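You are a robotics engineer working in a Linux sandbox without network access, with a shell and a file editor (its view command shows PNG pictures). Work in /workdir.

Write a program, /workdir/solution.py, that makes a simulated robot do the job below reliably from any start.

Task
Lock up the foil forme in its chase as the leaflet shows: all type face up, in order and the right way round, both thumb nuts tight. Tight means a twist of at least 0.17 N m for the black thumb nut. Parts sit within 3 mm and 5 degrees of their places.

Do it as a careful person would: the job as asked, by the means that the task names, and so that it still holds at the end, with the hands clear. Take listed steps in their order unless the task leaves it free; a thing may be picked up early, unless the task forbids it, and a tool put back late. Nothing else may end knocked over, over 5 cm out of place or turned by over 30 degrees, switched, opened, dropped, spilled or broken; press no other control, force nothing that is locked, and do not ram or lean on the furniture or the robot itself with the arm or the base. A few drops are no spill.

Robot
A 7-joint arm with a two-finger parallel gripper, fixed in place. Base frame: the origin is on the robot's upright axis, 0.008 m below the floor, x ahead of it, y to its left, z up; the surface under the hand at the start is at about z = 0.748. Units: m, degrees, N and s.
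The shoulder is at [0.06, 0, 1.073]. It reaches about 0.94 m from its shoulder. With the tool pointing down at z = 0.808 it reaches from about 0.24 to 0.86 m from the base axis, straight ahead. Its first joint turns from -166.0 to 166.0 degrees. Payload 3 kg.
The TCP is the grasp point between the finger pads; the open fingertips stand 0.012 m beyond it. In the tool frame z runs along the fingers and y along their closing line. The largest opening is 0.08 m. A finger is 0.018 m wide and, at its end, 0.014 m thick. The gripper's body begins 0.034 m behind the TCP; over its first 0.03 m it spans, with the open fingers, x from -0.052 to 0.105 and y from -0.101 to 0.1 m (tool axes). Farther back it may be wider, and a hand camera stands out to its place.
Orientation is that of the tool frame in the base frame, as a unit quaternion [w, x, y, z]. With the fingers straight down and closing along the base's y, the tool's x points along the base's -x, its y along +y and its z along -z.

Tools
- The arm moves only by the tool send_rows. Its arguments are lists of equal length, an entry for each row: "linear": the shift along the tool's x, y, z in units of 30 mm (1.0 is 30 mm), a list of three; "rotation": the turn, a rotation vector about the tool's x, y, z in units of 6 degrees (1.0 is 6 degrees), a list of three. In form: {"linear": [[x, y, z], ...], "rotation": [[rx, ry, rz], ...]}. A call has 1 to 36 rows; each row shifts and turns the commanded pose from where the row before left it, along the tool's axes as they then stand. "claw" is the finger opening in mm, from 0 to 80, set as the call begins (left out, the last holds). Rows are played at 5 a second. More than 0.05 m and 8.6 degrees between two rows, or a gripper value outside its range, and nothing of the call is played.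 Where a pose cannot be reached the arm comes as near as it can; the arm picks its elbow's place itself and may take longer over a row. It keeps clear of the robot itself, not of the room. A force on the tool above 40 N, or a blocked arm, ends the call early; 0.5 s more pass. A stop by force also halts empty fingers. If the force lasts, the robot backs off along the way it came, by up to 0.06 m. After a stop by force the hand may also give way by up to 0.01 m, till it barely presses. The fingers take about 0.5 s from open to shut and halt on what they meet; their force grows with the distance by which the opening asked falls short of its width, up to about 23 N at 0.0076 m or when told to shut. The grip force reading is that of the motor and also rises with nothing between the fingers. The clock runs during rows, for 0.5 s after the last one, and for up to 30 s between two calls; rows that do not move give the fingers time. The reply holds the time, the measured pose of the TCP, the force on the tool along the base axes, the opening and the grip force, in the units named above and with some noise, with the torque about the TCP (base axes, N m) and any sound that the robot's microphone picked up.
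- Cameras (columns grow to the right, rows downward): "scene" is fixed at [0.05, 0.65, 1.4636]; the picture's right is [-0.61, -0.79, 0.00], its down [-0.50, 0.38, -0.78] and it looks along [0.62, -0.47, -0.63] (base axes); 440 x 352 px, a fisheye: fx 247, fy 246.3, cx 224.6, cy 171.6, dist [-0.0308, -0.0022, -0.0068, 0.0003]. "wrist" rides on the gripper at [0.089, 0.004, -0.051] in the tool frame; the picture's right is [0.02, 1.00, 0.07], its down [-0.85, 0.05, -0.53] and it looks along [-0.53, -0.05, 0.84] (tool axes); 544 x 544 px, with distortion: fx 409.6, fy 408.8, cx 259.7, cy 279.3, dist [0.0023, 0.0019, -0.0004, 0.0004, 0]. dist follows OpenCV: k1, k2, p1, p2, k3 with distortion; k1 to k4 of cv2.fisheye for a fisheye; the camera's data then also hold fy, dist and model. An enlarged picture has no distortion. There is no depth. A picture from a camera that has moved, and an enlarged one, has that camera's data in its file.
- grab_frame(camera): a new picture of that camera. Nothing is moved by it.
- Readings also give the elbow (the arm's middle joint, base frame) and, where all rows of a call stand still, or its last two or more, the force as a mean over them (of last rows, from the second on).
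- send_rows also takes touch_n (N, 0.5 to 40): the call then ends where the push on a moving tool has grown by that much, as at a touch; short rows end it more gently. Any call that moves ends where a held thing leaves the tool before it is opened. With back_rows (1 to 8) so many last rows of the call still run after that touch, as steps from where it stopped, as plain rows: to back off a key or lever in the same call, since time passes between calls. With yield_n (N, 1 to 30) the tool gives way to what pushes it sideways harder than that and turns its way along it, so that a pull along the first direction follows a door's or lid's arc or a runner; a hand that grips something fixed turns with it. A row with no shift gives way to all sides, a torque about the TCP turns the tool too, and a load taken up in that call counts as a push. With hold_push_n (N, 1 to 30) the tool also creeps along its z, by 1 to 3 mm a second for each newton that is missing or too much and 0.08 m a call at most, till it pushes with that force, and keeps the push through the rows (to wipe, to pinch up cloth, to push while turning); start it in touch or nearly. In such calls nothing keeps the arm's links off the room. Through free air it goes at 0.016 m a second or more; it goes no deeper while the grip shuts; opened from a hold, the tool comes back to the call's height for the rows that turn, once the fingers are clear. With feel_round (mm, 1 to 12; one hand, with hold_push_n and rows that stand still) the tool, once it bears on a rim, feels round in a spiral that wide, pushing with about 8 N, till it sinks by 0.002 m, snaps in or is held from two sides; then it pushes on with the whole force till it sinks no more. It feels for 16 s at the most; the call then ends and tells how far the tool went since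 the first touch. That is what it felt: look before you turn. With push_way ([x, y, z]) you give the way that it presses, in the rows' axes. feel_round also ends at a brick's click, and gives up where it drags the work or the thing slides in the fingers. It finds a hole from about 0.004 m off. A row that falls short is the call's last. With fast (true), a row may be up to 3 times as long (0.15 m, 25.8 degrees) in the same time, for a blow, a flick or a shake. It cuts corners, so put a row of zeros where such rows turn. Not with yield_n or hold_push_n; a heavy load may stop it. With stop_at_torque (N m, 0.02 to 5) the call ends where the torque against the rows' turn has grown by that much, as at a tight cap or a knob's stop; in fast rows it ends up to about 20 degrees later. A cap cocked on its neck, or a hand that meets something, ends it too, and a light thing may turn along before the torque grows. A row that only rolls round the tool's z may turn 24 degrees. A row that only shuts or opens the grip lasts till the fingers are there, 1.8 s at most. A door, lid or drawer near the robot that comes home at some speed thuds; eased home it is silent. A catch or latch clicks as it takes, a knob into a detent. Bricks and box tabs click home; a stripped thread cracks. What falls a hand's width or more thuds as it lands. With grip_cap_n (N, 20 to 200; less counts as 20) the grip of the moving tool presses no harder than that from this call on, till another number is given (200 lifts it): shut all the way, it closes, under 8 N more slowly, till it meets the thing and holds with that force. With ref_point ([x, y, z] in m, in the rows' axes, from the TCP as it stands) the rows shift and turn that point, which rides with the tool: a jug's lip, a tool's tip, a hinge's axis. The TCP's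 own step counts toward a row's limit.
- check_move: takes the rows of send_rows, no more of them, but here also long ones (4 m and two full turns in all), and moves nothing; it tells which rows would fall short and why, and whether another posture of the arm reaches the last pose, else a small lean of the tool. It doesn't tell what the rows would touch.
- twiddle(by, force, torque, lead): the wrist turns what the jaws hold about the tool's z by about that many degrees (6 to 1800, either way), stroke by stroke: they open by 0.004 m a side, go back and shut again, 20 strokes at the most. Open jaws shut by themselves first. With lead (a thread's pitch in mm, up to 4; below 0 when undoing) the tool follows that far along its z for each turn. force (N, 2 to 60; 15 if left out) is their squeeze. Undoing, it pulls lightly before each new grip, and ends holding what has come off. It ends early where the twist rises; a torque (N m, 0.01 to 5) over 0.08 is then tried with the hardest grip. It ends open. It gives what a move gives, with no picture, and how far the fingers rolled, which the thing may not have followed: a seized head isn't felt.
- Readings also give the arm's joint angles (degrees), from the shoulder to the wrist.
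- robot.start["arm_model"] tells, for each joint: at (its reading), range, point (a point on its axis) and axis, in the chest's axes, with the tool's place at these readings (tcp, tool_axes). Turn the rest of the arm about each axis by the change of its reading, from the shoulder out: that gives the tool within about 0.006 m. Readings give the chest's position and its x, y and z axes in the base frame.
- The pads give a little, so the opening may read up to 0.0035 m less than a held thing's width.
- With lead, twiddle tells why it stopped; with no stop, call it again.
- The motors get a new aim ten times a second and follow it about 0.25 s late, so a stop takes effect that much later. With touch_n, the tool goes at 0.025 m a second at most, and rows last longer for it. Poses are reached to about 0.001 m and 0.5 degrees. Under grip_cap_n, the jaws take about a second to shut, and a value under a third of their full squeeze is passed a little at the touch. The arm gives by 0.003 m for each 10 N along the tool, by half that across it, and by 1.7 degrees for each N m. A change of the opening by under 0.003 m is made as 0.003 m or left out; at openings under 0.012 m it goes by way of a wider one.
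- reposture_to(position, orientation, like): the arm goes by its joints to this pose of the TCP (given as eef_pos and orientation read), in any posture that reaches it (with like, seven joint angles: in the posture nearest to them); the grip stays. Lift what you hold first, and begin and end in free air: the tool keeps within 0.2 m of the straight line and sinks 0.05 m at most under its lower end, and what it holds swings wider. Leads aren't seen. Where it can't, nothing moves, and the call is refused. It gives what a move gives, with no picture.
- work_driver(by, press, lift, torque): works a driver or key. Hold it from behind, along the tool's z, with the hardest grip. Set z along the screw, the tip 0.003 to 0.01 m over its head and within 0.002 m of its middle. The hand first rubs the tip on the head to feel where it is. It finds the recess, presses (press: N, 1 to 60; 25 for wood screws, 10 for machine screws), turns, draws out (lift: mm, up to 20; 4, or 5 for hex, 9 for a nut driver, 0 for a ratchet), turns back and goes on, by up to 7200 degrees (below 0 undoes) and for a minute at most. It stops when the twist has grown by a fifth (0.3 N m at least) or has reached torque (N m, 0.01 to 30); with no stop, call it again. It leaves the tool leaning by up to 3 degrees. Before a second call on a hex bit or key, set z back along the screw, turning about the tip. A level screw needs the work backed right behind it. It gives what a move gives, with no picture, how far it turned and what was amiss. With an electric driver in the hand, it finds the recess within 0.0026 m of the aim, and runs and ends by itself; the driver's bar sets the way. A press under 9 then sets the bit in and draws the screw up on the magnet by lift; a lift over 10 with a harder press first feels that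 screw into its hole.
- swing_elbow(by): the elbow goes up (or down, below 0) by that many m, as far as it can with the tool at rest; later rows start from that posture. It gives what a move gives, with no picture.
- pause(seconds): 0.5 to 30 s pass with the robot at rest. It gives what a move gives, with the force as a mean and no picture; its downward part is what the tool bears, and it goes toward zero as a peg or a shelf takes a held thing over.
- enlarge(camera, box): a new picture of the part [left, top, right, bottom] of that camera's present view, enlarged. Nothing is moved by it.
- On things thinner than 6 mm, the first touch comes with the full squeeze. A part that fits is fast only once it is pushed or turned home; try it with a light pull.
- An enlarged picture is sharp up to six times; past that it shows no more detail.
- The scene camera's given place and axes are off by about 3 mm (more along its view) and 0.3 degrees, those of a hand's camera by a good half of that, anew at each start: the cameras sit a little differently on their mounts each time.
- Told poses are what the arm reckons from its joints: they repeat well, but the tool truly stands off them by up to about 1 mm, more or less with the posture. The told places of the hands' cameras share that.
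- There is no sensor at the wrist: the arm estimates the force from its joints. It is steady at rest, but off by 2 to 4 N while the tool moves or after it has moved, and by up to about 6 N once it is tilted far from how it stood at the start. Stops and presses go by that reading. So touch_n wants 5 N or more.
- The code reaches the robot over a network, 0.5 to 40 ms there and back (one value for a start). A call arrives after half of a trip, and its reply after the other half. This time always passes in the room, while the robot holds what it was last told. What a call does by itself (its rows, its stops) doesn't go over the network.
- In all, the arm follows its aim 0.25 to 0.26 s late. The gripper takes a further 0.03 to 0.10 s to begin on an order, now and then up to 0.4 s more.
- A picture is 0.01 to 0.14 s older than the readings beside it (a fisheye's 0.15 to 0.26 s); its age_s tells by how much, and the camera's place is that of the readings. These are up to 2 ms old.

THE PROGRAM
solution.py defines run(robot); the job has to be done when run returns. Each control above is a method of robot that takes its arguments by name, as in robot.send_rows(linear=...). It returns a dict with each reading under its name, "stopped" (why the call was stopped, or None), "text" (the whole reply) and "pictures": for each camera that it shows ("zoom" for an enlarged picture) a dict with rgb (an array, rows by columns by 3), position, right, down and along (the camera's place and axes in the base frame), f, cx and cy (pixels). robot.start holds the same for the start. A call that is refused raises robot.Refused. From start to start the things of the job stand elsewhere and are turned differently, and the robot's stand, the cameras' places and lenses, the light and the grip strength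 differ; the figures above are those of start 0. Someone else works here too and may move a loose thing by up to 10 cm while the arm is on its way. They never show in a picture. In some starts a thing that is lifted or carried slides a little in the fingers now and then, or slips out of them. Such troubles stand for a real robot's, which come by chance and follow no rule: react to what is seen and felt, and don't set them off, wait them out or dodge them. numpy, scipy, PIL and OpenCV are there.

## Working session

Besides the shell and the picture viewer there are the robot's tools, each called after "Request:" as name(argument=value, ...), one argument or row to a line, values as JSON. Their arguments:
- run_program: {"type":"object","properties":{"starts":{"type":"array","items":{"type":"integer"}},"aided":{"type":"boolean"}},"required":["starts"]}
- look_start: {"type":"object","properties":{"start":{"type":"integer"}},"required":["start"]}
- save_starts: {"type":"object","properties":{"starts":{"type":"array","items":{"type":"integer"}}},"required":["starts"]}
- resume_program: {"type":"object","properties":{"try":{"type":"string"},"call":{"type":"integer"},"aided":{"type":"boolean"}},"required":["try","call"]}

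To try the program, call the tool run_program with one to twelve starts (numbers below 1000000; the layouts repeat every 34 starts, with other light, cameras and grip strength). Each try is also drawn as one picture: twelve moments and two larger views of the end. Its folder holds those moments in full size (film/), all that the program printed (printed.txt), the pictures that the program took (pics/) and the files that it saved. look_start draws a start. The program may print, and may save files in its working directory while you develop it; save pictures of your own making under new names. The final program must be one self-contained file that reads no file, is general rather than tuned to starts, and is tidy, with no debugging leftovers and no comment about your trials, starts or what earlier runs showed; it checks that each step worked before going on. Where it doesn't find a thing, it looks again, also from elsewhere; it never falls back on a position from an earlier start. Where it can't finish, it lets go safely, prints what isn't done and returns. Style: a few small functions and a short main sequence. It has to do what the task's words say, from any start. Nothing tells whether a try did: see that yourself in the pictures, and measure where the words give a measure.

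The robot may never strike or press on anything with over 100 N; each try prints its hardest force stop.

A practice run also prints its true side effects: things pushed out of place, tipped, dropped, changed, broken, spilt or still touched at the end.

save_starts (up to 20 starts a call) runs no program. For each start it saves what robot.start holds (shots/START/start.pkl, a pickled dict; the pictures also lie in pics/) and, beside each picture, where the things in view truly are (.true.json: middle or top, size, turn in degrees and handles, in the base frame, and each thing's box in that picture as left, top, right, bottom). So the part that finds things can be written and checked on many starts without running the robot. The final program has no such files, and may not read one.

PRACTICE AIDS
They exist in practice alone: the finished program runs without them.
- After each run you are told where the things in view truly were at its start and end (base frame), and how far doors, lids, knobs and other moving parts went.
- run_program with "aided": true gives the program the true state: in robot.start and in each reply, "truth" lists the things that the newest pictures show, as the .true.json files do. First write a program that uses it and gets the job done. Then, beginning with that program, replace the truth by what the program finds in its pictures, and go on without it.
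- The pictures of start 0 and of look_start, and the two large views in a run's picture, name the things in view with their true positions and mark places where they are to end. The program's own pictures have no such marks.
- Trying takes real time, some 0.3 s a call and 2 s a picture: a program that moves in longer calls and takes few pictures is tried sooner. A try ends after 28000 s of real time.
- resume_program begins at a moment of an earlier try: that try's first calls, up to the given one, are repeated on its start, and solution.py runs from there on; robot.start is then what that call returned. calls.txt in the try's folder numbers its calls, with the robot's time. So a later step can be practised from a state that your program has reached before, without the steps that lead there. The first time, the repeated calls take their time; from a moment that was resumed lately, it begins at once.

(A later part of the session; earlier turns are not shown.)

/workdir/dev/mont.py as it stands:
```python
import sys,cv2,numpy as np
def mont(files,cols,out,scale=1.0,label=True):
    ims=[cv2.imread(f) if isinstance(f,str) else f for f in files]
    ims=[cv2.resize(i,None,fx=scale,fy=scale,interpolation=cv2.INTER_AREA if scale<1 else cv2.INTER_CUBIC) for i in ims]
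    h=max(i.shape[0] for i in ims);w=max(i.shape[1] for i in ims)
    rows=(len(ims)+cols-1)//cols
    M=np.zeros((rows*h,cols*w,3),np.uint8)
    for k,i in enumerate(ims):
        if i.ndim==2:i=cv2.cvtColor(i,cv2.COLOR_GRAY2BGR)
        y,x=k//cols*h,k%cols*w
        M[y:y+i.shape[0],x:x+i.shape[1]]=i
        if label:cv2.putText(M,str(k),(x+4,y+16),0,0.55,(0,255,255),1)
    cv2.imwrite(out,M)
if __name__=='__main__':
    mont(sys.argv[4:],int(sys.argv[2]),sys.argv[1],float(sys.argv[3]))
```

```bash
cd /workdir && cat src/b1_view.py src/b2_find.py src/b3_room.py src/b4_fallen.py
```

```text
# ---------------------------------------------------------------- pictures

class View:
    """A picture with its camera; error is the mount's turn (rad) and shift in the camera's axes."""

    def __init__(self, picture, error, fingers=()):
        self.picture, self.fingers = picture, list(fingers)
        self.rgb = picture["rgb"].astype(np.float32)
        self.focus = np.array([picture["f"], picture.get("fy", picture["f"])])
        self.centre = np.array([picture["cx"], picture["cy"]])
        self.dist = np.array(picture.get("dist", np.zeros(5)), float)
        self.told = Rotation.from_matrix(np.c_[picture["right"], picture["down"], picture["along"]])
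        self.correct(error)

    def correct(self, error):
        self.eye = np.array(self.picture["position"]) + self.told.apply(error[3:])
        self.axes = (self.told * Rotation.from_rotvec(error[:3])).as_matrix()

    def project(self, points):
        local = (points - self.eye) @ self.axes
        depth = np.maximum(local[..., 2], 0.01)
        x, y = np.clip(local[..., 0] / depth, -1.2, 1.2), np.clip(local[..., 1] / depth, -1.2, 1.2)
        k1, k2, p1, p2, k3 = self.dist
        r = x * x + y * y
        gain = 1 + r * (k1 + r * (k2 + r * k3))
        bent = (x * gain + 2 * p1 * x * y + p2 * (r + 2 * x * x), y * gain + 2 * p2 * x * y + p1 * (r + 2 * y * y))
        return np.stack(bent, -1) * self.focus + self.centre

    def cells(self, points):
        """The rows and columns of the pixels nearest to the points."""
        pixels = np.clip(self.project(points) + 0.5, 0, len(self.rgb) - 1).astype(int)
        return pixels[..., 1], pixels[..., 0]

    def rays(self, pixels):
        flat = cv2.undistortPoints(((pixels - self.centre) / self.focus)[None], np.eye(3), self.dist).reshape(-1, 2)
        return unit(np.c_[flat, np.ones(len(flat))] @ self.axes.T)

    def sees(self, points, others=()):
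        pixels = self.project(points)
        seen = np.all((pixels > 3) & (pixels < len(self.rgb) - 4), -1)
        for other in self.fingers + list(others):
            seen &= ~other.hides(points, self.eye)
        return seen

    def sample(self, pixels):
        pixels = pixels.astype(np.float32)
        return cv2.remap(self.rgb, pixels[..., 0], pixels[..., 1], cv2.INTER_CUBIC, borderMode=cv2.BORDER_REPLICATE)

    def pixel_size(self, point):
        return (point - self.eye) @ self.axes[:, 2] / self.focus[0]


def outline(thing, eye):
    """Points on the edges of a thing that show from eye, the edges' directions, and which are of its face."""
    half, height, eye = thing.size[:2] / 2, thing.size[2], thing.local(eye)
    own = thing.inverse @ thing.lying(np.eye(3))
    foot = (3.0 if thing.kind == "quoin" else 0.6) * MM
    points, along = [], []

    def line(a, b, fewest=8):
        count = int(np.clip(np.linalg.norm(b - a) / (3 * MM), fewest, 40))
        points.append(a + np.linspace(0, 1, count + 2)[1:-1, None] * (b - a))
        along.append(np.tile(unit(b - a), (count, 1)))

    def arc(radius, z, angles):
        points.append([radius * level(angle) + z * UP for angle in angles])
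        along.append([level(angle + 90) for angle in angles])

    if thing.kind in BORES:
        arc(BORES[thing.kind] / 2, height, np.arange(0, 360, 12))
    if thing.kind == "nut":
        angles = np.arange(0, 360, 3.7)
        facing = np.array([level(angle) @ eye > half[0] for angle in angles])
        arc(half[0], height, angles[~facing])
        if facing.any():
            arc(half[0], foot, angles[facing])
    else:
        for axis, sign in itertools.product((0, 1), (-1, 1)):
            out, side = sign * np.eye(3)[axis], np.eye(3)[1 - axis]
            facing = eye @ out > half[axis]
            rims = [(half, foot if facing else height)]
            if thing.kind == "chase":
                rims.append((INSIDE / 2, height if eye @ out > INSIDE[axis] / 2 else FLOOR))
            elif facing:
                rims.append((half, height))
                for end in (-side, side):
                    if eye @ end < half[1 - axis]:
                        corner = out * half[axis] + end * half[1 - axis]
                        line(corner + foot * UP, corner + height * UP)
            for reach, z in rims:
                middle = out * reach[axis] + z * UP
                line(middle - side * reach[1 - axis], middle + side * reach[1 - axis])
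    plain = sum(map(len, points))
    relief = FACES | POCKETS if np.linalg.norm(eye) < 0.26 else FACES
    for loop in relief.get(thing.kind, []) if unit(eye - own.top) @ own.rot[:, 2] > 0.3 else []:
        loop = own.world(np.c_[loop, np.full(len(loop), own.height)])
        for a, b in zip(loop, np.roll(loop, -1, 0)):
            line(a, b, 1 if thing.kind in TYPE else 4)
    points = np.vstack(points)
    return points, np.vstack(along), np.arange(len(points)) >= plain


def edge_profiles(view, thing, span, others=()):
    """The colour gradient across each visible edge point of a thing, up to span to either side."""
    points, along, raised = outline(thing, view.eye)
    seen = view.sees(thing.world(points), others)
    if seen.sum() < 12:
        raise Trouble(f"the {thing.kind} is out of sight")
    points, along, raised = points[seen], along[seen], raised[seen]
    pixels = view.project(thing.world(points))
    tangents = unit(view.project(thing.world(points + along * 0.1 * MM)) - pixels)
    normals = tangents[:, ::-1] * [-1, 1]
    offsets = np.arange(-(reach := int(max(span / view.pixel_size(thing.pos), 2)) + 2), reach + 0.1, 0.5)
    across = pixels[:, None] + offsets[:, None] * normals[:, None]
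    colours = np.mean([view.sample(across + shift * tangents[:, None]) for shift in (-3, -1.5, 0, 1.5, 3)], 0)
    slope = 2 * ndimage.gaussian_filter1d(colours, 1.6, axis=1, order=1, mode="nearest")
    slope[raised] = np.minimum(slope[raised], 0.0)
    slope += slope - slope.mean(-1, keepdims=True)
    light = ndimage.gaussian_filter1d(colours.mean(-1), 8, axis=1, mode="nearest")
    return points, pixels, normals, offsets, np.linalg.norm(slope, axis=-1), np.maximum(light, 0) + 20


def edge_marks(view, thing, span, others=()):
    """Pairs model points with the nearest strong edges; gives a function for their weighted misses."""
    points, pixels, normals, offsets, slope, light = edge_profiles(view, thing, span, others)
    peaks = (slope[:, 1:-1] >= slope[:, :-2]) & (slope[:, 1:-1] > slope[:, 2:])
    merit = (slope / light * np.exp(-(offsets / offsets[-1]) ** 2))[:, 1:-1] * peaks
    rows, best = np.arange(len(points)), merit.argmax(1) + 1
    before, at, after = (slope[rows, best + k] for k in (-1, 0, 1))
    shift = offsets[best] + np.clip(0.25 * (after - before) / (2 * at - before - after + 1e-6), -0.5, 0.5)
    found = pixels + shift[:, None] * normals
    weight = np.clip(merit.max(1) / 0.08, 0, 1)
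    return lambda moved: ((view.project(moved.world(points)) - found) * normals).sum(1), weight


def fit(views, thing, spans=(2.5, 1.2, 0.6), others=(), moved=Thing.slid, unknowns=3):
    """Moves a thing onto the edges in the pictures; its score is the share of its edges that were met."""
    for span in spans:
        marks = [edge_marks(view, thing, span * MM, others) for view in views]
        grain = max(0.2 * span * MM / views[0].pixel_size(thing.pos), 0.4)

        def misses(change):
            return np.concatenate([miss(moved(thing, *change)) * weight for miss, weight in marks] + [0.05 * change])

        thing = moved(thing, *least_squares(misses, np.zeros(unknowns), loss="cauchy", f_scale=grain).x)
    thing.score = np.mean(np.concatenate([(np.abs(miss(thing)) < 3 * grain) * weight for miss, weight in marks]))
    return thing


# ---------------------------------------------------------------- finding things

def top_view(view, middle, half, grain):
    """Redraws a picture as seen from above at the height of middle: points, colours, and what was in sight."""
    steps = np.arange(-half, half, grain)
    grid = middle + np.stack(np.meshgrid(steps, steps, [0.0]), -1)[:, :, 0]
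    pixels = view.project(grid).astype(np.float32)
    soft = cv2.GaussianBlur(view.rgb, (0, 0), min(0.35 * grain / abs(view.pixel_size(middle)), 8.0))
    colours = cv2.remap(soft, pixels[..., 0], pixels[..., 1], cv2.INTER_LINEAR, borderMode=cv2.BORDER_REPLICATE)
    return grid, colours + 3.0, view.sees(grid)


def tint(colours):
    """Hue and saturation of white-balanced colours."""
    red, green, blue = np.moveaxis(colours, -1, 0)
    warm, yellow = red - (green + blue) / 2, 0.866 * (green - blue)
    return heading((warm, yellow)), np.hypot(warm, yellow) / colours.mean(-1)


def telltale(kind, colours):
    """The picture in which a kind stands out: its own colour for bars, else the lightness."""
    if kind not in HUES:
        return np.log(colours[..., :2].mean(-1) + 0.15)
    hue, saturation = tint(colours)
    own, slack, vivid = HUES[kind]
    return np.clip(2 - np.abs(wrap(hue - own)) / slack, 0, 1) * np.clip(2 * saturation / vivid - 1, 0, 1)


@functools.cache
def stamps(kind, grain):
    """The look of a kind from above at each turn: the turns, the looks, where they count, and their side."""
    half = np.array(SIZES[kind][:2]) / 2
    radius = {"quoin": 11, "nut": 19}.get(kind, np.hypot(*half) + (8 if half[0] > 50 else 0))
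    side = 2 * int(radius * MM / grain) + 1
    fine = grain / MM / 3
    x, y = (np.indices((3 * side, 3 * side))[::-1] - 3 * side // 2) * fine
    beyond = np.maximum(np.abs(x) - half[0], np.abs(y) - half[1])
    if kind == "quoin":
        look, mask = np.hypot(x, y) > 4, np.hypot(x, y) < radius
    elif kind == "nut":
        look, mask = np.hypot(x, y) > half[0] + 1, np.hypot(x, y) < radius
    elif kind == "chase":
        look, mask = beyond > 1, (beyond < 9) & (beyond > -10)
    elif kind in HUES:
        look, mask = beyond < 2, beyond < 9
    else:
        loops = [np.int32((loop / MM / fine + 3 * side // 2) * 16) for loop in FACES[kind]]
        look, mask = cv2.fillPoly(np.zeros(x.shape, np.uint8), loops, 1, shift=4), beyond < -1.8
    turns = np.arange(0.0, 1 if kind in BORES else SYMMETRY[kind], 3 if half[0] > 50 else 6)
    layers = cv2.GaussianBlur(np.float32(np.dstack([look, mask])), (0, 0), 2.0)
    turned = np.array([cv2.warpAffine(layers, cv2.getRotationMatrix2D((3 * side // 2,) * 2, -angle, 1), x.shape)
                       [1::3, 1::3].reshape(-1, 2) for angle in turns])
    looks, masks = turned[..., 0].T, np.float32(turned[..., 1].T > 0.5)
    looks = (looks - (looks * masks).sum(0) / masks.sum(0)) * masks
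    return turns, looks / np.linalg.norm(looks, axis=0), masks, side


def matches(kind, grid, image, where, grain, least):
    """The local best matches of a kind's look at the given spots, as (score, point, turn), best first."""
    turns, looks, masks, side = stamps(kind, grain)
    windows = np.lib.stride_tricks.sliding_window_view(np.pad(np.float32(image), side // 2, "edge"), (side, side))
    score, angle = np.zeros(image.shape), np.zeros(image.shape)
    for rows, columns in np.array_split(np.array(np.nonzero(where)), 1 + where.sum() // 2000, axis=1):
        patches = windows[rows, columns].reshape(len(rows), side * side)
        spread = patches ** 2 @ masks - (patches @ masks) ** 2 / masks.sum(0) + 0.05 ** 2 * masks.sum(0)
        alike = patches @ looks / np.sqrt(spread)
        score[rows, columns], angle[rows, columns] = alike.max(1), turns[alike.argmax(1)]
    peaks = (score > least) & (score == ndimage.maximum_filter(score, 13))
    return sorted(zip(score[peaks], grid[peaks], angle[peaks]), key=lambda match: -match[0])[:6]


def edge_strength(views, thing, span=1.0 * MM):
    """How clearly the plain edges of a thing show where it is thought to be."""
    merits = []
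    for view in views:
        points, _, _, offsets, slope, light = edge_profiles(view, thing, span)
        nearness = np.exp(-(offsets * view.pixel_size(thing.pos) / span) ** 2)
        merits.append(np.sqrt((slope / light * nearness).max(1))[points[:, 2] <= thing.size[2]])
    return np.concatenate(merits).mean()


def settle(views, guess, others=()):
    """Fits a rough find; flowers and quoins first get the turn that their outline shows."""
    if guess.kind == "quoin":
        guess = max((guess.slid(0, 0, angle) for angle in range(0, 180, 5)),
                    key=lambda thing: edge_strength(views, thing, 1.5 * MM))
    thing = fit(views, guess, (2, 1, 0.6) if guess.kind in TYPE else (4, 2.5, 1.2, 0.6), others)
    if thing.kind == "flower":
        thing = max((thing, thing.slid(0, 0, 90)), key=lambda thing: edge_strength(views, thing, 0.6 * MM))
        thing = fit(views, thing, (0.6,), others)
    return thing


def looks_right(view, thing, white):
    """Whether the top of a fitted thing has the colour of its kind."""
    x, y = np.meshgrid(np.linspace(-0.33, 0.33, 12), np.linspace(-0.33, 0.33, 12))
    top = view.sample(view.project(thing.world(np.dstack([x, y, np.ones_like(x)]) * thing.size))) + 3.0
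    around = view.sample(view.project(thing.corners(0.012))[None]) + 3.0
    hue, saturation = tint(top.mean((0, 1)) / white)
    if thing.kind in BORES:
        return saturation < 0.3 and (np.median(top) < 0.6 * np.median(around)) == (thing.kind == "nut")
    own, slack, _ = HUES.get(thing.kind, HUES["rule"])
    striped = top[..., 0].mean(1).std() > 0.085 * top[..., 0].mean()
    return abs(wrap(hue - own)) < 1.3 * slack and striped == {"rule": True, "reglet": False}.get(thing.kind, striped)


def same_spot(a, b):
    return any(np.all(np.abs(one.local(two.top)[:2]) < one.size[:2] / 2 + 4 * MM) for one, two in ((a, b), (b, a)))


def best_of(things):
    """Of things that claim one spot, keeps the best."""
    kept = []
    for thing in sorted(things, key=lambda thing: -thing.score):
        if not any(same_spot(thing, other) for other in kept):
            kept.append(thing)
    return kept


def detect(view, kinds, middle, half, white):
    """The things of these kinds that stand upright around middle, on a surface at its height."""
    layer = functools.cache(lambda z, grain: top_view(view, middle + z * UP, half, grain))
    rough = []
    for kind in kinds:
        height = SIZES[kind][2] * MM
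        z, grain = ((height + RELIEF, 1.25 * MM) if kind in TYPE else (height, 1.25 * MM) if kind == "quoin" else
                    (height / 2, 4 * MM if kind == "chase" else 2.5 * MM))
        grid, colours, seen = layer(z, grain)
        image = telltale(kind, colours / white)
        if kind in HUES:
            where = cv2.blur(image, (3, 3)) > 0.4
        elif kind in TYPE:
            busy = cv2.blur(np.abs(image - cv2.blur(image, (5, 5))), (11, 11)) > 0.045
            where = busy & (cv2.blur(telltale("rule", colours / white), (15, 15)) > 0.3)
        elif kind == "chase":
            where = seen
        else:
            where = cv2.blur(image, (3, 3)) < cv2.blur(image, (17, 17)) - 0.15
        for score, point, angle in matches(kind, grid, image, where & seen, grain, 0.55):
            rough.append(Thing(point - z * UP, turn("z", angle), kind, score))
    found = []
    for guess in best_of([t for t in rough if t.kind in TYPE]) + [t for t in rough if t.kind not in TYPE]:
        if view.sees(guess.corners()).mean() > 0.7:
            thing = settle([view], guess)
            if thing.score > 0.4 and (thing.kind == "chase" or looks_right(view, thing, white)):
                found.append(replace(thing, score=(thing.score + 2 * guess.score) / 3))
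    return best_of(found)


def raised_points(views, table):
    """Triangulates the spots that several pictures share and keeps those that stand above the parts."""
    sift, matcher = cv2.SIFT_create(contrastThreshold=0.025), cv2.BFMatcher()
    marks = []
    for view in views:
        keys, looks = sift.detectAndCompute(cv2.cvtColor(view.picture["rgb"], cv2.COLOR_RGB2GRAY), None)
        if len(keys) > 2:
            marks.append((view.eye, view.rays(np.array([key.pt for key in keys])), looks))
    points = [np.empty((0, 3))]
    for (eye_a, rays_a, looks_a), (eye_b, rays_b, looks_b) in itertools.combinations(marks, 2):
        base = eye_b - eye_a
        if not 0.08 < np.linalg.norm(base) < 0.33:
            continue
        pairs = [(best.queryIdx, best.trainIdx) for best, second in matcher.knnMatch(looks_a, looks_b, k=2)
                 if best.distance < 0.7 * second.distance]
        first, second = np.array(pairs, int).reshape(-1, 2).T
        a, b = rays_a[first], rays_b[second]
        across = np.cross(a, b)
        sine = np.linalg.norm(across, axis=1) + 1e-9
        depth = (np.cross(base, b) * across).sum(1) / sine ** 2
        met = (np.abs(across @ base) < 1.5 * MM * sine) & (sine > 0.12) & (depth > 0.15)
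        points.append((eye_a + depth[:, None] * a)[met])
    points = np.vstack(points)
    points = points[(points[:, 2] > table + 0.03) & (points[:, 2] < table + 0.35)]
    crowd = KDTree(points).query_ball_point(points, 0.025, return_length=True)
    return points[crowd >= 5]


def leaning_board(points, table):
    """The largest leaning plane among the points: a grid over it, down to the table, and the points on it."""
    picks = points[np.random.default_rng(0).integers(len(points), size=(3, 1500))]
    normals = unit(np.cross(picks[1] - picks[0], picks[2] - picks[0]) + 1e-12)
    near = np.abs(points @ normals.T - (picks[0] * normals).sum(1)) < 3 * MM
    on = near[:, (near.sum(0) * (np.abs(normals[:, 2]) < 0.7)).argmax()]
    patch = csgraph.connected_components(distance.cdist(points[on], points[on]) < 0.06)[1]
    on[on] = patch == np.bincount(patch).argmax()
    middle = points[on].mean(0)
    normal = np.linalg.eigh(np.cov(points[on].T))[1][:, 0]
    across = unit(np.cross(UP, normal))
    upward = np.cross(normal, across)
    u, v = (points[on] - middle) @ across, (points[on] - middle) @ upward
    u, v = np.meshgrid(np.arange(u.min() - 0.03, u.max() + 0.035, 0.008),
                       np.arange((table - middle[2]) / upward[2], v.max() + 0.035, 0.008))
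    return middle + u.reshape(-1, 1) * across + v.reshape(-1, 1) * upward, on


def tall_things(views, table):
    """Points that cover the boards and whatever else stands tall on the bench."""
    points, boards = raised_points(views, table), []
    while len(points) > 40:
        grid, on = leaning_board(points, table)
        if on.sum() < 40:
            break
        boards.append(grid)
        points = points[KDTree(grid).query(points)[0] > 0.015]
    return np.vstack(boards + [points])




# ---------------------------------------------------------------- finding a part that has fallen

PLAIN = 0.055


def edge_distances(view):
    """For edges running in each of twelve directions, how far every pixel is from the nearest one."""
    image = np.log(cv2.GaussianBlur(view.rgb, (0, 0), 1.1) + 40.0)
    slopes = np.array([cv2.Sobel(image, cv2.CV_32F, *order) for order in ((1, 0), (0, 1))])
    right, down = 1000 * np.take_along_axis(slopes, np.hypot(*slopes).argmax(-1)[None, ..., None], -1)[..., 0]
    grain = 30 + 1.5 * np.median(np.hypot(right, down))
    edges = cv2.Canny(np.int16(right), np.int16(down), 1.2 * grain, 2 * grain, L2gradient=True) > 0
    runs = heading((down, -right))
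    return np.array([cv2.distanceTransform(np.uint8(~edges | (np.abs(wrap(runs - angle, 180)) > 17)), cv2.DIST_L2, 3)
                     for angle in range(0, 180, 15)])


def hallmark(kind, colours):
    """How much each pixel looks like the middle of a kind's face: by its colour, or as a dark bore."""
    if kind not in BORES:
        own = telltale(kind if kind in HUES else "rule", cv2.blur(colours, (3, 3)))
        return cv2.blur(cv2.morphologyEx(own, cv2.MORPH_CLOSE, np.ones((11, 11))), (7, 7))
    light = np.log(cv2.blur(colours.mean(-1), (3, 3)) + 0.05)
    dips = [cv2.morphologyEx(light, cv2.MORPH_BLACKHAT, np.uint8(line))
            for line in (np.ones((1, 21)), np.ones((21, 1)), np.eye(15), np.eye(15)[::-1])]
    return np.clip(np.min(dips, 0) / 0.3, 0, 1) * (tint(cv2.blur(colours, (15, 15)))[1] < 0.3)


@functools.cache
def wire_frame(kind):
    """Points on a kind's edges, counted from its middle, their directions and the normals of the sides there."""
    half, axes, wires = np.array(SIZES[kind]) * MM / 2, np.eye(3), []
    for face, angle in itertools.product((UP, -UP), range(0, 360, 20)):
        if kind in BORES and angle % 40:
            wires.append((face * half + BORES[kind] / 2 * level(angle), level(angle + 90), face, face))
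        if kind == "nut":
            wires.append(((face + level(angle)) * half, level(angle + 90), face, level(angle)))
    for axis, a, b in itertools.product(range(3), (-1, 1), (-1, 1)) if kind != "nut" else []:
        first, second, count = a * axes[axis - 1], b * axes[axis - 2], min(int(half[axis] / 0.005) + 1, 6)
        wires += [((first + second + share * axes[axis]) * half, axes[axis], first, second)
                  for share in (2 * np.arange(count) + 1) / count - 1]
    return np.array(wires).swapaxes(0, 1)


class Hunt:
    """A search in several pictures for a part that may lie any way up, also on top of the known things."""

    random = np.random.default_rng(0)

    def __init__(self, views, hint, table, known, white):
        kind, middle = hint.kind, np.r_[hint.middle[:2], table]
        self.hint, self.kind, self.middle, self.half = hint, kind, middle, np.array(SIZES[kind]) * MM / 2
        self.clues = [(view, edge_distances(view), hallmark(kind, (view.rgb + 3.0) / white)) for view in views]
        grid = middle + (np.indices((501, 501, 1))[..., 0].transpose(1, 2, 0) - [250, 250, 0]) * MM
        self.heights = np.max([thing.top_at(grid) for thing in known] + [grid[..., 2]], 0)
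        self.body = np.array(list(itertools.product(*(np.linspace(-side, side, int(side / 0.005) + 2)
                                                      for side in self.half * (0.8 if kind == "nut" else 1.0)))))

    def over_ground(self, points):
        cells = np.clip((points - self.middle) / MM + 250.5, 0, 500).astype(int)
        return points[..., 2] - self.heights[cells[..., 0], cells[..., 1]]

    def marked(self, points):
        return np.mean([marks[view.cells(points)] for view, _, marks in self.clues], 0)

    def merit(self, middles, rots, span):
        """For many poses at once, how well the edges fit to within span, and whether the part would rest there."""
        points, along, first, second = (np.tensordot(wires, rots, (1, 2)) for wires in wire_frame(self.kind))
        points, met, seen = points + middles, 0.0, 1.0
        for view, distances, _ in self.clues:
            rays = points - view.eye
            shown = np.minimum(*(np.einsum("ijk,ijk->ij", rays, side) for side in (first, second))) < 0
            across = np.cross(rays, along) @ view.axes
            way = np.rint(heading((across[..., 1], -across[..., 0])) / 15).astype(int) % 12
            miss = distances[way, *view.cells(points)] * view.pixel_size(self.middle)
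            met, seen = met + (shown / (1 + (miss / span) ** 2)).sum(0), seen + shown.sum(0)
        gap = self.over_ground(middles + np.tensordot(self.body, rots, (1, 2))).min(0)
        faces = middles + rots[:, :, 2] * np.sign(rots[:, 2:, 2]) * self.half[2]
        inside = faces[None] if self.kind in BORES else middles + 0.7 * (points[::3] - middles)
        adrift = np.maximum(np.abs(gap) - 0.002 - span, 0) / 0.05 + 0.5 * (self.over_ground(middles) < -0.002)
        return met / seen + 0.3 * self.marked(inside).mean(0) - adrift

    def seeds(self, count):
        """Poses at the spots that bear the part's hallmark, half of them lying flat."""
        spots = self.middle + self.random.uniform((-0.13, -0.13, 0.0), (0.13, 0.13, 0.06), (400000, 3))
        spots = spots[np.abs(self.over_ground(spots) - 0.019) < 0.015]
        odds = (self.marked(spots) + 0.02) ** 5
        spots = self.random.choice(spots, count, p=odds / odds.sum())
        leans = self.random.normal(0.0, 0.35, (count, 3)) * self.random.integers(2, size=(count, 1))
        lies = LIES[np.abs(LIES[:, 2, 0]) * self.half[0] < 0.05]
        rots = (Rotation.from_rotvec(leans).as_matrix() @ turn("z", self.random.uniform(0, 360, (count, 1)))
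                @ self.random.choice(lies, count))
        return spots - (self.kind in BORES) * rots[:, :, 2] * np.sign(rots[:, 2:, 2] + 1e-6) * self.half[2], rots

    def best(self):
        """Shakes many poses toward a better fit, ever fewer and ever more finely, and gives the winner."""
        middles, rots = self.seeds(12000)
        middles[:20], rots[:20] = self.hint.middle, self.hint.rot @ self.hint.lie
        levers = np.sqrt(self.half @ self.half - self.half ** 2)
        for span, kept in ((4 * MM, 500), (2.5 * MM, 200), (1.5 * MM, 60), (0.8 * MM, 20)):
            merits = self.merit(middles, rots, span)
            top = np.argsort(-merits)[:kept]
            middles, rots, merits = middles[top], rots[top], merits[top]
            for _ in range(60):
                shift, twist = self.random.normal(size=(2, kept, 3)) * self.random.random((2, kept, 3)) ** 2 * 1.5 * span
                tried = middles + shift, rots @ Rotation.from_rotvec(twist / levers).as_matrix()
                new = self.merit(*tried, span)
                better = new > merits
                middles[better], rots[better], merits[better] = tried[0][better], tried[1][better], new[better]
        top = merits.argmax()
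        return Thing(middles[top] - rots[top, :, 2] * self.half[2], rots[top], self.kind, merits[top]).on_lowest_side()


def pattern(views, thing, others):
    """How much pattern shows on the side that a thing has as its face; PLAIN if no picture shows that side."""
    own = thing.lying(np.eye(3))
    reach = np.minimum(own.size[:2] * 0.38, (0.018, 0.008 if own.kind == "quoin" else 0.018))
    points = own.world(np.dstack(np.meshgrid(*(np.arange(-side, side, 0.2 * MM) for side in reach), own.size[2])))
    strengths = []
    for view in views:
        seen = ndimage.minimum_filter(view.sees(points, others), 25)
        if unit(view.eye - own.top) @ own.rot[:, 2] > 0.3 and seen.mean() > 0.3:
            light = np.log(view.sample(view.project(points)).mean(-1) + 15.0)
            fine = ndimage.gaussian_filter(light, (1, 8)) - ndimage.gaussian_filter(light, (4, 8))
            strengths.append(np.median(np.abs(fine * seen).max(0)[seen.any(0)]))
    return np.mean(strengths) if strengths else PLAIN


def with_face(views, block, others):
    """The block with its face on the side that shows most pattern; a quoin has its pattern underneath."""
    like = [other for other in (replace(block, lie=lie) for lie in LIES) if np.abs(other.size - block.size).max() < 0.0025]
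    best = max(like, key=lambda other: pattern(views, other, others) - 1e-4 * other.lie[2, 2])
    return replace(best, lie=best.lie * [1, -1, -1]) if block.kind == "quoin" else best
```

```bash
cd /workdir && cat dev/trace.py dev/sim.py dev/r.sh dev/tr.sh dev/ed.py; cat dev/rep.py; ls runs | tail -30; df -h /workdir | tail -1
```

```text
import pickle as _pk, time as _time, traceback as _tb
np.set_printoptions(precision=2,suppress=True,linewidth=200)
_LOG=[None]
def note(*a):
    if _LOG[0] is None: _LOG[0]=open('trace.txt','w')
    print(*a,file=_LOG[0],flush=True)
class Traced:
    def __init__(s,r): s.r=r;s.start=r.start;s.Refused=r.Refused;s.n=0;s.truth=r.start.get('truth')
    def __getattr__(s,name):
        def f(**k):
            o={a:b for a,b in k.items() if a not in('linear','rotation','like','orientation','position','camera')}
            who='/'.join(x.name for x in _tb.extract_stack()[:-1] if x.name not in('run','_run_module_as_main','_run_code','<module>','f','play','w','_run','main','<listcomp>','sp','rc','set_part','move'))[-60:]
            try: x=getattr(s.r,name)(**k)
            except s.Refused as e: note('  REFUSED',name,who,o,str(e)[:300]);raise
            s.n+=1
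            for p in x.get('pictures',{}).values(): p['n']=s.n
            if x.get('truth'): s.truth=x['truth']
            if 'eef_pos' in x and name not in('grab_frame','enlarge'):
                note(' ',s.n,name[:4],who,len(k.get('linear',[])),o or '',np.array(x['eef_pos'])*1e3,'F',np.round(x['force'],1),'T %.2f w %.1f g %.0f'%(x['torque'][2],x['gripper_width']*1e3,x['grasp_force']),'q',np.round(x['joint angles']).astype(int),'STOP '+str(x['stopped'])[11:70] if x['stopped'] else '',*[f'SOUND {v}' for a,v in x.items() if 'sound' in a or 'heard' in a])
                if name=='twiddle' or 'feel_round' in k or 'hold_push_n' in k: note('   ',{a:b for a,b in x.items() if a not in('text','truth','pictures','eef_pos','orientation','force','joint angles','elbow','chest position','chest axes','gripper_width','grasp_force')})
            else: note(' ',s.n,name,who,o or '')
            return x
        return f
def _kind(n): return [k for k in ('chase','reglet','green','red','rule','quoin','nut','peace','level','enter','exit','flower','seven','two','nought','') if k in n][0]
def _tt(t): return Thing(np.array(t['centre'][:2]+[t['foot_top_z'][0]]),turn('z',t['yaw']),_kind(t['name']),t['foot_top_z'][1]-t['foot_top_z'][0])
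def true(robot,kind,near=None):
    L=[_tt(t) for t in robot.truth or [] if _kind(t['name'])==kind]
    if not L: return None
    return L[0] if near is None else min(L,key=lambda t:np.linalg.norm(t.pos-near))
def _d(a,b):
    if a is None or b is None: return 'None'
    return '%s %.1f'%(b.local(a.pos)/MM,wrap(a.yaw-b.yaw,SYMMETRY.get(getattr(b,'kind',''),360)))
def _hook(owner,name,after):
    f=owner[name] if isinstance(owner,dict) else getattr(owner,name)
    def w(*a,**k):
        r=f(*a,**k);after(r,*a);return r
    owner.__setitem__(name,w) if isinstance(owner,dict) else setattr(owner,name,w)
_F=[]
def _fit(r,views,thing,*a):
    who=_tb.extract_stack()[-3].name
    if R_[0] and who!='settle':
        if not _F: _F.append(open('fits.pkl','wb'))
        T=lambda t:(t.pos,t.rot,t.kind,t.score,t.lie);v=views[0]
        _pk.dump(dict(who=who,pic={k:x for k,x in v.picture.items() if k!='rgb'},eye=v.eye,axes=v.axes,fingers=[T(f) for f in v.fingers],guess=T(thing),got=T(r),others=[T(o) for o in (a[1] if len(a)>1 else [])]),_F[0]);_F[0].flush()
    if R_[0] and _tb.extract_stack()[-3].name in('see','see_chase'):
        t=true(R_[0],r.kind,r.pos);note('fit',r.kind,'%.2f'%r.score,'moved',_d(r,thing),'vs true',_d(r,t))
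R_=[None]
def save(bench,name):
    T=lambda t:t and (t.pos,t.rot,t.kind,t.score,t.lie)
    _pk.dump(dict(n=R_[0].n,err=bench.arm.camera_error,chase=T(bench.chase),held=T(bench.held),loose=[T(t) for t in bench.loose],set=[T(t) for t in bench.set],rest={k:v for k,v in vars(bench).items() if k in('table','white','tall','area','surveys')}),open(name,'wb'))
def restore(arm,name):
    D=_pk.load(open(name,'rb'));b=Bench.__new__(Bench);b.arm=arm;arm.camera_error=D['err'];b.surveys=1;b.blocked=[];vars(b).update(D['rest']);b.held=D.get('held') and Thing(*D['held'])
    b.chase=Thing(*D['chase']);b.loose=[Thing(*t) for t in D['loose']];b.set=[Thing(*t) for t in D['set']];return b
def traced(robot):
    R_[0]=Traced(robot);G=globals();_hook(G,'fit',_fit)
    def init(s,m): Exception.__init__(s,m);note('TROUBLE',R_[0].n,'/'.join(x.name for x in _tb.extract_stack()[-5:-1] if x.name not in('w','sp','set_part','run')),m[:170].replace('the arm was stopped on its way: stopped in ',''))
    Trouble.__init__=init
    _hook(Bench,'survey',lambda r,b:note('SURVEY',R_[0].n,len(r)+len(b.set),[k for k in {p.kind for p in PLACES} if sum(p.kind==k for p in PLACES)!=sum(p.kind==k for p in r+b.set)],[(t.kind,b.chase.local(t.pos)/MM) for t in r if t.pos[2]>b.table+.002]))
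    _hook(G,'plan_move',lambda r,b,o,p,w,g:r and note('PLAN',w.__name__,p.kind,'tilts %.0f %.0f'%tuple(np.degrees(np.arcsin((x@r[1]).rot[2,0])) for x in(r[0],r[3]))))
    _hook(Bench,'examine',lambda r,b,h,*a:note('EXAM',R_[0].n,h.kind,r and '%.2f face %s lean %.0f z %.0f moved %.0f chase %.0f'%(r.score,r.lie[:,2].astype(int),r.lean,(r.pos[2]-b.table)/MM,np.linalg.norm(r.middle-h.middle)/MM,b.chase.distance(r.pos)/MM),[(t.get('tilt'),(r.middle-t['centre'])/MM) for t in R_[0].truth or [] if r and _kind(t['name'])==r.kind and np.linalg.norm(r.middle-t['centre'])<.03]))
    _hook(G,'misplaced',lambda r,*a:r and note('MISPLACED',r))
    _hook(G,'plan_drag',lambda r,b,o,p,g:r and note('PLAN drag',p.kind))
    f=G['set_part']
    def sp(bench,i):
        save(bench,f'b{i}.pkl');note('=====',i,PLACES[i].kind,R_[0].n,bench.arm.state['t']);f(bench,i);note('SET',i,PLACES[i].kind,_d(bench.set[i],PLACES[i]))
    G['set_part']=sp
    g=G['recover']
    def rc(bench,*a): save(bench,f'r{R_[0].n}.pkl');R_[0].r.grab_frame(camera='wrist');R_[0].n+=1;return g(bench,*a)
    G['recover']=rc
    return R_[0]
_run=run
def run(robot):
    try: _run(traced(robot));note('END')
    except Exception: note('CRASH',_tb.format_exc()[-600:])
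# offline dry run of the planner on surveyed benches
import os;os.environ['OPENBLAS_NUM_THREADS']='1'
exec(open('/workdir/dev/lib.py').read())
import traceback
class R:
    class Refused(Exception): pass
class FA(Arm):
    def __init__(s):
        s.robot=R;s.shoulder=np.array([.06,0,1.073]);s.p=Pose(np.array([.48,.04,1.05]),tool_down(0));s.state=dict(gripper_width=.08,stopped=None,torque=[0,0,0]);s.t=0;s.bad=set()
        s.mount=Pose(np.array([.089,.004,-.051]),np.array([[.02,1,.07],[-.85,.05,-.53],[-.53,-.05,.84]]).T)
    pose=property(lambda s:s.p)
    def lift_elbow(s,h): pass
    def play(s,poses,**o):
        if 'claw' in o: s.state['gripper_width']=o['claw']*MM;s.state['torque']=[0,0,.3*(o['claw']==0)]
        who=[x.name for x in traceback.extract_stack() if x.name not in('play','move','go','touch','claw','w')][-2:]
        for p in poses:
            if not s.reaches(p) and (s.wrist(p)[1]>.719 or not -205<s.wrist(p)[0]<115): s.bad.add('REACH%s%d:'%('S' if s.wrist(p)[1]>.719 else 'R',tilt(p)//20*20)+'/'.join(who))
            if (c:=hand_clearance(s.b.tall,p,s.gap))<0: s.bad.add('BOARD%d:'%(c/MM//10*10)+'/'.join(who))
            if Rotation.from_matrix(s.p.rot.T@p.rot).magnitude()>np.radians(8.5): s.bad.add('STEP')
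            s.p=Pose(p.pos,p.rot)
        s.t+=.2*len(poses)+.5
        return who[-1]=='start_nut' and 'touch_n' in o or 'stop_at_torque' in o
    def touch(s,pose,way,**k): s.move(pose,step=.003);return True
holds=lambda *a:True
SHUT=-1
def bench_of(s):
    b=Bench.__new__(Bench);b.arm=FA();b.arm.b=b;b.set=[];b.held=None;b.blocked=[]
    f=sorted(glob.glob(f'/workdir/runs/*_start{s}/b0.pkl'))
    if f:
        D=pickle.load(open(f[-1],'rb'));vars(b).update(D['rest']);b.chase=Thing(*D['chase']);b.loose=[Thing(*t) for t in D['loose']]
    else:
        b.chase=load2(s)['chase'];b.table=b.chase.pos[2];b.tall=pickle.load(open('dev/obs.pkl','rb'))[s]
        b.loose=agreed([Thing(t[1],t[2],t[0],t[3]) for o in pickle.load(open('dev/det3.pkl','rb'))[s] for t in o],[p.kind for p in PLACES])
        b.area=Delaunay(np.vstack([t.corners()[:,:2] for t in b.loose+[b.chase]]))
    b.see=lambda p,was=None:p;b.examine=lambda h,l=0:replace(h.fallen_flat().resting_on(b.ground(h.middle)),score=1.);b.see_chase=b.seek_chase=lambda:None;return b
EV=[]
def spy(name,f):
    g=globals()[name]
    def w(*a,**k):
        r=g(*a,**k);x=f(r,*a)
        if x: EV.append(x)
        return r
    globals()[name]=w
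tilt=lambda p:np.degrees(np.arccos(min(1,-p.rot[2,2])))
spy('plan_move',lambda r,b,o,p,w,g:r and w.__name__[:4]+'(%s t%.0f>%.0f %.0fmm)'%(p.kind,tilt(r[0]@r[1]),tilt(r[3]@r[1]),np.linalg.norm(r[3].pos-p.pos)/MM))
spy('plan_drag',lambda r,b,o,p,g:r and 'drag(%s t%.0f %.0fmm)'%(p.kind,tilt(r[0]),np.linalg.norm(r[1])/MM))
spy('free_stroke',lambda r,*a:r[1]<150 and 'arc%d'%r[1])
def one(s):
    b=bench_of(s);out=[];t0=time.time();n=len(b.loose)
    for i,place in enumerate(PLACES):
        EV.clear();b.arm.bad=set()
        try:
            (start_nut if place.kind=='nut' else lay_in)(b,fetch(b,place))
            if place.kind=='nut': tighten(b,place)
            seat(b,i)
            if place.kind not in('green','nut','quoin'):
                try: push_home(b,i,LEFT)
                except Trouble: EV.append('noleft')
        except Trouble as e:
            EV.append('FAIL '+str(e)[-32:]);b.held=None
        del b.set[i:];b.set.append(place)
        if EV or b.arm.bad: out.append(f'{i}:'+' '.join(EV+sorted(b.arm.bad)))
    return f's{s} n{n} t{b.arm.t:.0f} cpu{time.time()-t0:.0f} '+' | '.join(out)
if __name__=='__main__':
    import multiprocessing as mp
    with mp.Pool(2) as P:
        for x in P.imap(one,[int(a) for a in sys.argv[1:]]): print(x)
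#!/bin/bash
python /workdir/dev/rep.py $1 ${2:-95} | sed 's/array//; s/the held thing left the tool.*/LOST/; s/  */ /g; s/the force on the tool changed.*/touch/' | grep -v "EXAM.*face \[0 0 1\] lean 0 z 0 moved [0-5] " | awk '/^start/{n=0} n++<'${3:-22}
#!/bin/bash
# tr.sh RUN FROM TO [width]
awk -v a=$2 -v b=$3 '/^  [0-9]+ /{n=$1} n>=a && n<=b' /workdir/runs/$1/trace.txt | sed -E "s/np.float64//g; s/ q \[[^]]*\]//; s/ send [^ ]*\/([^ \/]*\/[^ \/]*) / \1 /; s/ T -?[0-9.]+//; s/  +/ /g; s/the force on the tool changed by as much as was asked.*/touch/; s/([0-9]\.[0-9]{2})[0-9]+/\1/g" | cut -c1-${4:-125}
import re,glob
def _f(p): return glob.glob(f'/workdir/src/{p}*.py')[0] if '/' not in p else p
def sub(p,a,b,n=1):
    p=_f(p);s=open(p).read();assert a in s,(p,a);t=s.replace(a,b) if n==0 else s.replace(a,b,n);open(p,'w').write(t)
def redef(p,text,name=None):
    """replace a def (top level or method) by text"""
    p=_f(p);s=open(p).read();text=text.strip('\n')
    name=name or re.search(r'def (\w+)',text).group(1)
    m=re.search(r'^( *)def %s\('%name,s,re.M);assert m,name;ind=m.group(1)
    e=re.compile(r'\n\n+(?= {0,%d}\S)|\n*\Z'%len(ind)).search(s,m.end())
    t=s[:m.start()]+text+s[e.start():] if text else s[:m.start()]+s[e.end():]
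    t=t.rstrip('\n')+'\n'
    open(p,'w').write(t)
import sys,glob,re
for d in sorted(glob.glob(f'/workdir/runs/{sys.argv[1]}_start*'),key=lambda d:int(d.split('start')[1])):
    L=open(d+'/trace.txt').read().split('\n');S=[l for l in L if l.startswith('SET')]
    m=max([(sum(float(x)**2 for x in re.search(r'\[(.*)\]',l).group(1).split())**.5,l.split()[1]) for l in S],default=(0,''))
    print(d.split('_')[-1],'set',len(S),'worst %.1f@%s'%m);i=''
    for k,l in enumerate(L):
        if l.startswith('====='): i=l.split()[1]
        if re.match('TROUBLE|PLAN|EXAM|MISP|REP|  REFUSED',l) or l.startswith('SURVEY') and not l.endswith('20 [] []'): print('   ',i,l[:int(sys.argv[2]) if sys.argv[2:] else 130].replace('TROUBLE','!'))
        if 'SOUND' in l: print('   ',i,l.split()[0],l[l.index('SOUND'):][:60])
        if l.startswith('CRASH'): print('\n'.join(L[k:])[-200:])
026_start0
026_start1
026_start2
026_start3
026_start5
026_start6
026_start7
026_start8
027_start0
027_start10
027_start11
027_start12
027_start13
027_start14
027_start15
027_start16
027_start2
027_start3
027_start6
027_start9
028_start4
029_start10
029_start11
029_start12
029_start16
029_start17
029_start18
029_start19
029_start2
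029_start3
/dev/vda        252G  7.5G   74G  10% /
```

```bash
cd /workdir && dev/r.sh 029 150 | head -80; awk '/^  [0-9]+ /{n=$1} n>=650 && n<=660' runs/029_start2/trace.txt | cut -c1-220; cat dev/lib.py
```

```text
start2 set 20 worst 1.0@8
 12 PLAN lifts flower tilts -0 -0
 15 PLAN drag green
 15 ! 610 <genexpr>/make_room/shift_part/see the green is not where it was thought to be
 15 ! 658 examine/circle/travel/go the arm fell short of its aim
 15 MISPLACED [14]
 16 MISPLACED [15, 14]
 17 MISPLACED [15]
start3 set 0 worst 0.0@
 REP (1.7, 0) 5 [ 0.46 -0.04 0. ] -0.7
 REP (0, 1.2) 5 [-0.07 0.01 0. ] 0.0
 REP (-1.5, -1.5) 5 [-0.1 -0.14 0. ] 0.0
 REP (2.2, 1.2) 5 [0.48 0.23 0. ] -0.3
 REP (0, -2) 5 [-0.06 0.55 0. ] -0.6
start10 set 0 worst 0.0@
 REP (1.7, 0) 5 [ 0.82 -0.68 0. ] -0.1
 REP (0, 1.2) 5 [ 0.73 -0.05 0. ] -0.1
 REP (-1.5, -1.5) 5 [-0.69 0.43 0. ] -0.1
 REP (2.2, 1.2) 5 [ 0.01 -0.44 0. ] -0.5
 REP (0, -2) 5 [ 0.7 -0.66 0. ] -0.2
start11 set 20 worst 1.2@16
 0 PLAN lifts red tilts -15 -15
 13 PLAN lifts rule tilts -15 -15
 15 PLAN drag green
 16 MISPLACED [15, 14]
 17 MISPLACED [15]
 17 PLAN lifts quoin tilts 30 30
start12 set 20 worst 1.5@7
 5 ! 265 fetch/pick the fingers missed the exit
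 6 PLAN drag reglet
 13 PLAN lifts rule tilts -0 -0
 16 MISPLACED [15, 14]
 17 MISPLACED [15]
start16 set 20 worst 1.1@7
 6 PLAN lifts reglet tilts -0 -0
 13 PLAN lifts rule tilts -0 -0
 14 ! 595 fetch/pick/go row 5: LOST
 16 MISPLACED [15, 14]
 17 MISPLACED [15]
 18 ! 812 fetch/travel/go row 6: LOST
start17 set 20 worst 1.3@3
 4 ! 230 fetch/pick the fingers missed the enter
 4 PLAN lifts enter tilts -0 -0
 11 PLAN lifts two tilts 30 30
 13 PLAN lifts rule tilts -0 -0
 16 MISPLACED [15, 14]
 17 MISPLACED [15]
start18 set 20 worst 1.3@14
 16 MISPLACED [15, 14]
 17 MISPLACED [15]
 17 ! 703 fetch/pick/go row 8: touch
 17 MISPLACED [15]
 17 PLAN lifts quoin tilts 15 15
start19 set 20 worst 1.3@15
 9 ! 389 fetch/travel/go row 10: LOST
 13 PLAN lifts rule tilts -30 -30
 15 PLAN lifts green tilts -15 -15
 16 MISPLACED [15, 14]
 17 MISPLACED [15]
  650 grab_frame recover/look_again/survey/look_round/look 
  651 repo recover/look_again/survey/look_round/swing 0  [ 711. -240. 1098.] F [-1.   0.   1.4] T 0.04 w 79.6 g 0 q [-19  38  -2  57   1  96   0] 
  652 paus recover/look_again/survey/look_round/swing 0 {'seconds': 0.5} [ 711.2 -238.2 1098.2] F [ 0.3 -0.5 -0.9] T -0.05 w 79.6 g 0 q [-19  37  -2  58   1  96   0] 
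  653 grab_frame recover/look_again/survey/look_round/look 
  654 repo recover/look_again/survey/look_round/swing 0  [ 589.7 -447.9 1097.9] F [0.6 0.2 0.3] T 0.05 w 79.6 g 0 q [-39  38  -2  58   1  96   0] 
  655 paus recover/look_again/survey/look_round/swing 0 {'seconds': 0.5} [ 589.9 -447.  1097.7] F [1.4 0.3 0.1] T -0.04 w 79.6 g 0 q [-39  38  -2  58   1  96   0] 
  656 grab_frame recover/look_again/survey/look_round/look 
SURVEY 656 20 [] []
  657 send recover/look_again/<genexpr>/examine/circle/travel/go 36  [563.7 587.8 969.6] F [ 0.1  0.  -2.6] T -0.02 w 79.6 g 0 q [ 33  47  27  69 -30  64  60] 
  658 send recover/look_again/<genexpr>/examine/circle/travel/go 4  [564.3 590.2 968.2] F [-0.5 -0.5 -2.1] T -0.05 w 79.6 g 0 q [ 33  48  27  68 -30  64  59] 
TROUBLE 658 examine/circle/travel/go the arm fell short of its aim
  660 send recover/seek_chase/travel/go 21  [ 563.6  132.4 1015. ] F [-0.7  2.  -0.9] T -0.12 w 79.6 g 0 q [-13  -1  27 128   0  52   2] 
import glob,pickle,sys,time,os
sys.path.insert(0,'/workdir/dev')
from mont import mont
for _f in sorted(glob.glob('/workdir/src/*.py')): exec(compile(open(_f).read(),_f,'exec'))
np.set_printoptions(precision=2,suppress=True,linewidth=170)
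STARTS=[0,1,2,3,4,5,6,7,8,9,10,11,13]
def load(s): return pickle.load(open(glob.glob(f'/workdir/runs/00[78]_start{s}/log.pkl')[0],'rb'))
def kind(n): return [k for k in ('chase','reglet','green','red','rule','quoin','nut','peace','level','enter','exit','flower','seven','two','nought','') if k in n][0]
def tthing(t): return Thing(np.array(t['centre'][:2]+[t['foot_top_z'][0]]),turn('z',t['yaw']),kind(t['name']))
def mk(l,err=np.zeros(6)): return View(l['pic'],err,finger_blocks(Pose(l['pos'],l['rot']),l['gap']))
def draw(v,things,sc=1,col=(0,255,0)):
    im=cv2.resize(v.picture['rgb'][...,::-1].copy(),None,fx=sc,fy=sc,interpolation=cv2.INTER_CUBIC)
    for t in things:
        p=t.world(outline(t,v.eye)[0]);p=p[v.sees(p)]
        for u in (v.project(p)+.5)*sc-.5: cv2.circle(im,tuple(int(x) for x in np.round(u*16)),12,col,-1,cv2.LINE_AA,4)
    return im
STARTS2=[0,1,2,3,5,8,12,14,15,16,17,19]
def load2(s):
    D=pickle.load(open(f'/workdir/runs/009_start{s}/log.pkl','rb'))
    for k in('calib','survey','out'): D[k]=[View(p,D['err'],[Thing(*f,'finger') for f in F]) for p,F in D[k]]
    D['chase']=Thing(*D['c'][2][:2],'chase');return D

import json
def fits(run,who=None,kinds=None):
    d=glob.glob(f'/workdir/runs/{run}')[0];f=open(d+'/fits.pkl','rb');J=[(j,json.load(open(j))) for j in sorted(glob.glob(d+'/pics/*.json'))]
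    while True:
        try: e=pickle.load(f)
        except EOFError: return
        if who and e['who'] not in who.split() or kinds and e['got'][2] not in kinds.split(): continue
        p=e['pic'];j=min(J,key=lambda j:np.abs(np.array(j[1]['position'])-p['position']).sum()+np.abs(np.array(j[1]['along'])-p['along']).sum()+abs(j[1]['f']-p['f'])*1e-3+1e-6*abs(int(os.path.basename(j[0]).split('_')[0])-p['n']))[0]
        v=View(dict(p,rgb=cv2.imread(j[:-4]+'png')[...,::-1].copy()),np.zeros(6),[Thing(*t) for t in e['fingers']]);v.eye=e['eye'];v.axes=e['axes']
        yield v,Thing(*e['guess']),Thing(*e['got']),[Thing(*t) for t in e['others']]

def unview(d):
    v=View(d[0],np.zeros(6),[Thing(*t) for t in d[3]]);v.eye,v.axes=d[1],d[2];return v
def drops(run='025_*'):
    for f in sorted(glob.glob(f'/workdir/runs/{run}/drops.pkl')):
        for k,d in enumerate(pickle.load(open(f,'rb'))):
            d=dict(d,name=f.split('start')[1].split('/')[0]+'.%d'%k,a=[unview(x) for x in d['a']],b=[unview(x) for x in d['b']],hint=Thing(*d['hint']),known=[Thing(*t) for t in d['known']],chase=Thing(*d['chase']))
            yield d
def drop1(name):
    d=pickle.load(open('/workdir/dev/dr/'+name,'rb'))
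    return dict(d,name=name,a=[unview(x) for x in d['a']],b=[unview(x) for x in d['b']],hint=Thing(*d['hint']),known=[Thing(*t) for t in d['known']],chase=Thing(*d['chase']))
def boxim(v,t,size=200,text=''):
    im=cv2.resize(v.picture['rgb'][...,::-1],(size,size),interpolation=cv2.INTER_AREA);o=t.lying(np.eye(3));c=(v.project(o.corners())+.5)*size/len(v.rgb)-.5
    for i in range(8):
        for b in(1,2,4):
            if not i&b: cv2.line(im,tuple(np.int32(c[i]*16).tolist()),tuple(np.int32(c[i|b]*16).tolist()),(0,255,0) if i&1 and b>1 else (255,255,0),1,cv2.LINE_AA,4)
    cv2.putText(im,text,(2,14),0,.5,(0,0,255),1);return im
def sheet(ims,n=8,f='/tmp/m.png'):
    ims=list(ims)
    while len(ims)%n: ims.append(ims[0]*0)
    cv2.imwrite(f,np.vstack([np.hstack(ims[i:i+n]) for i in range(0,len(ims),n)]))
def picview(run,n,err):
    j=glob.glob(f'/workdir/runs/{run}/pics/{n:03d}_*.json')[0];p=json.load(open(j));p['rgb']=cv2.imread(j[:-4]+'png')[...,::-1].copy();return View(p,err)
def state(run,name):
    D=pickle.load(open(f'/workdir/runs/{run}/{name}','rb'));D['chase']=Thing(*D['chase']);D['loose']=[Thing(*t) for t in D['loose']];D['set']=[Thing(*t) for t in D['set']];D.update(D['rest']);return D
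```

Request:
look_start(
  start=4,
)

```text
t: 0.0
eef_pos: [0.405, 0.0359, 1.039]
orientation: [0.0, 0.0, 1.0, 0.0]
force: [0.0, 0.0, 0.0]
torque: [0.0, 0.0, 0.0]
gripper_width: 0.08
grasp_force: 0.0
joint angles: [5.5, -34.3, 0.4, 156.5, 0.2, 57.9, 5.7]
elbow: [-0.0502, -0.01, 1.3798]
chest position: [0.0, 0.0001, 1.073]
chest axes: [[1.0, 0.0004, 0.0], [-0.0004, 1.0, 0.0], [0.0, 0.0, 1.0]]
pictures: runs/030_start4/pics/000_scene.png, runs/030_start4/pics/000_wrist.png
```

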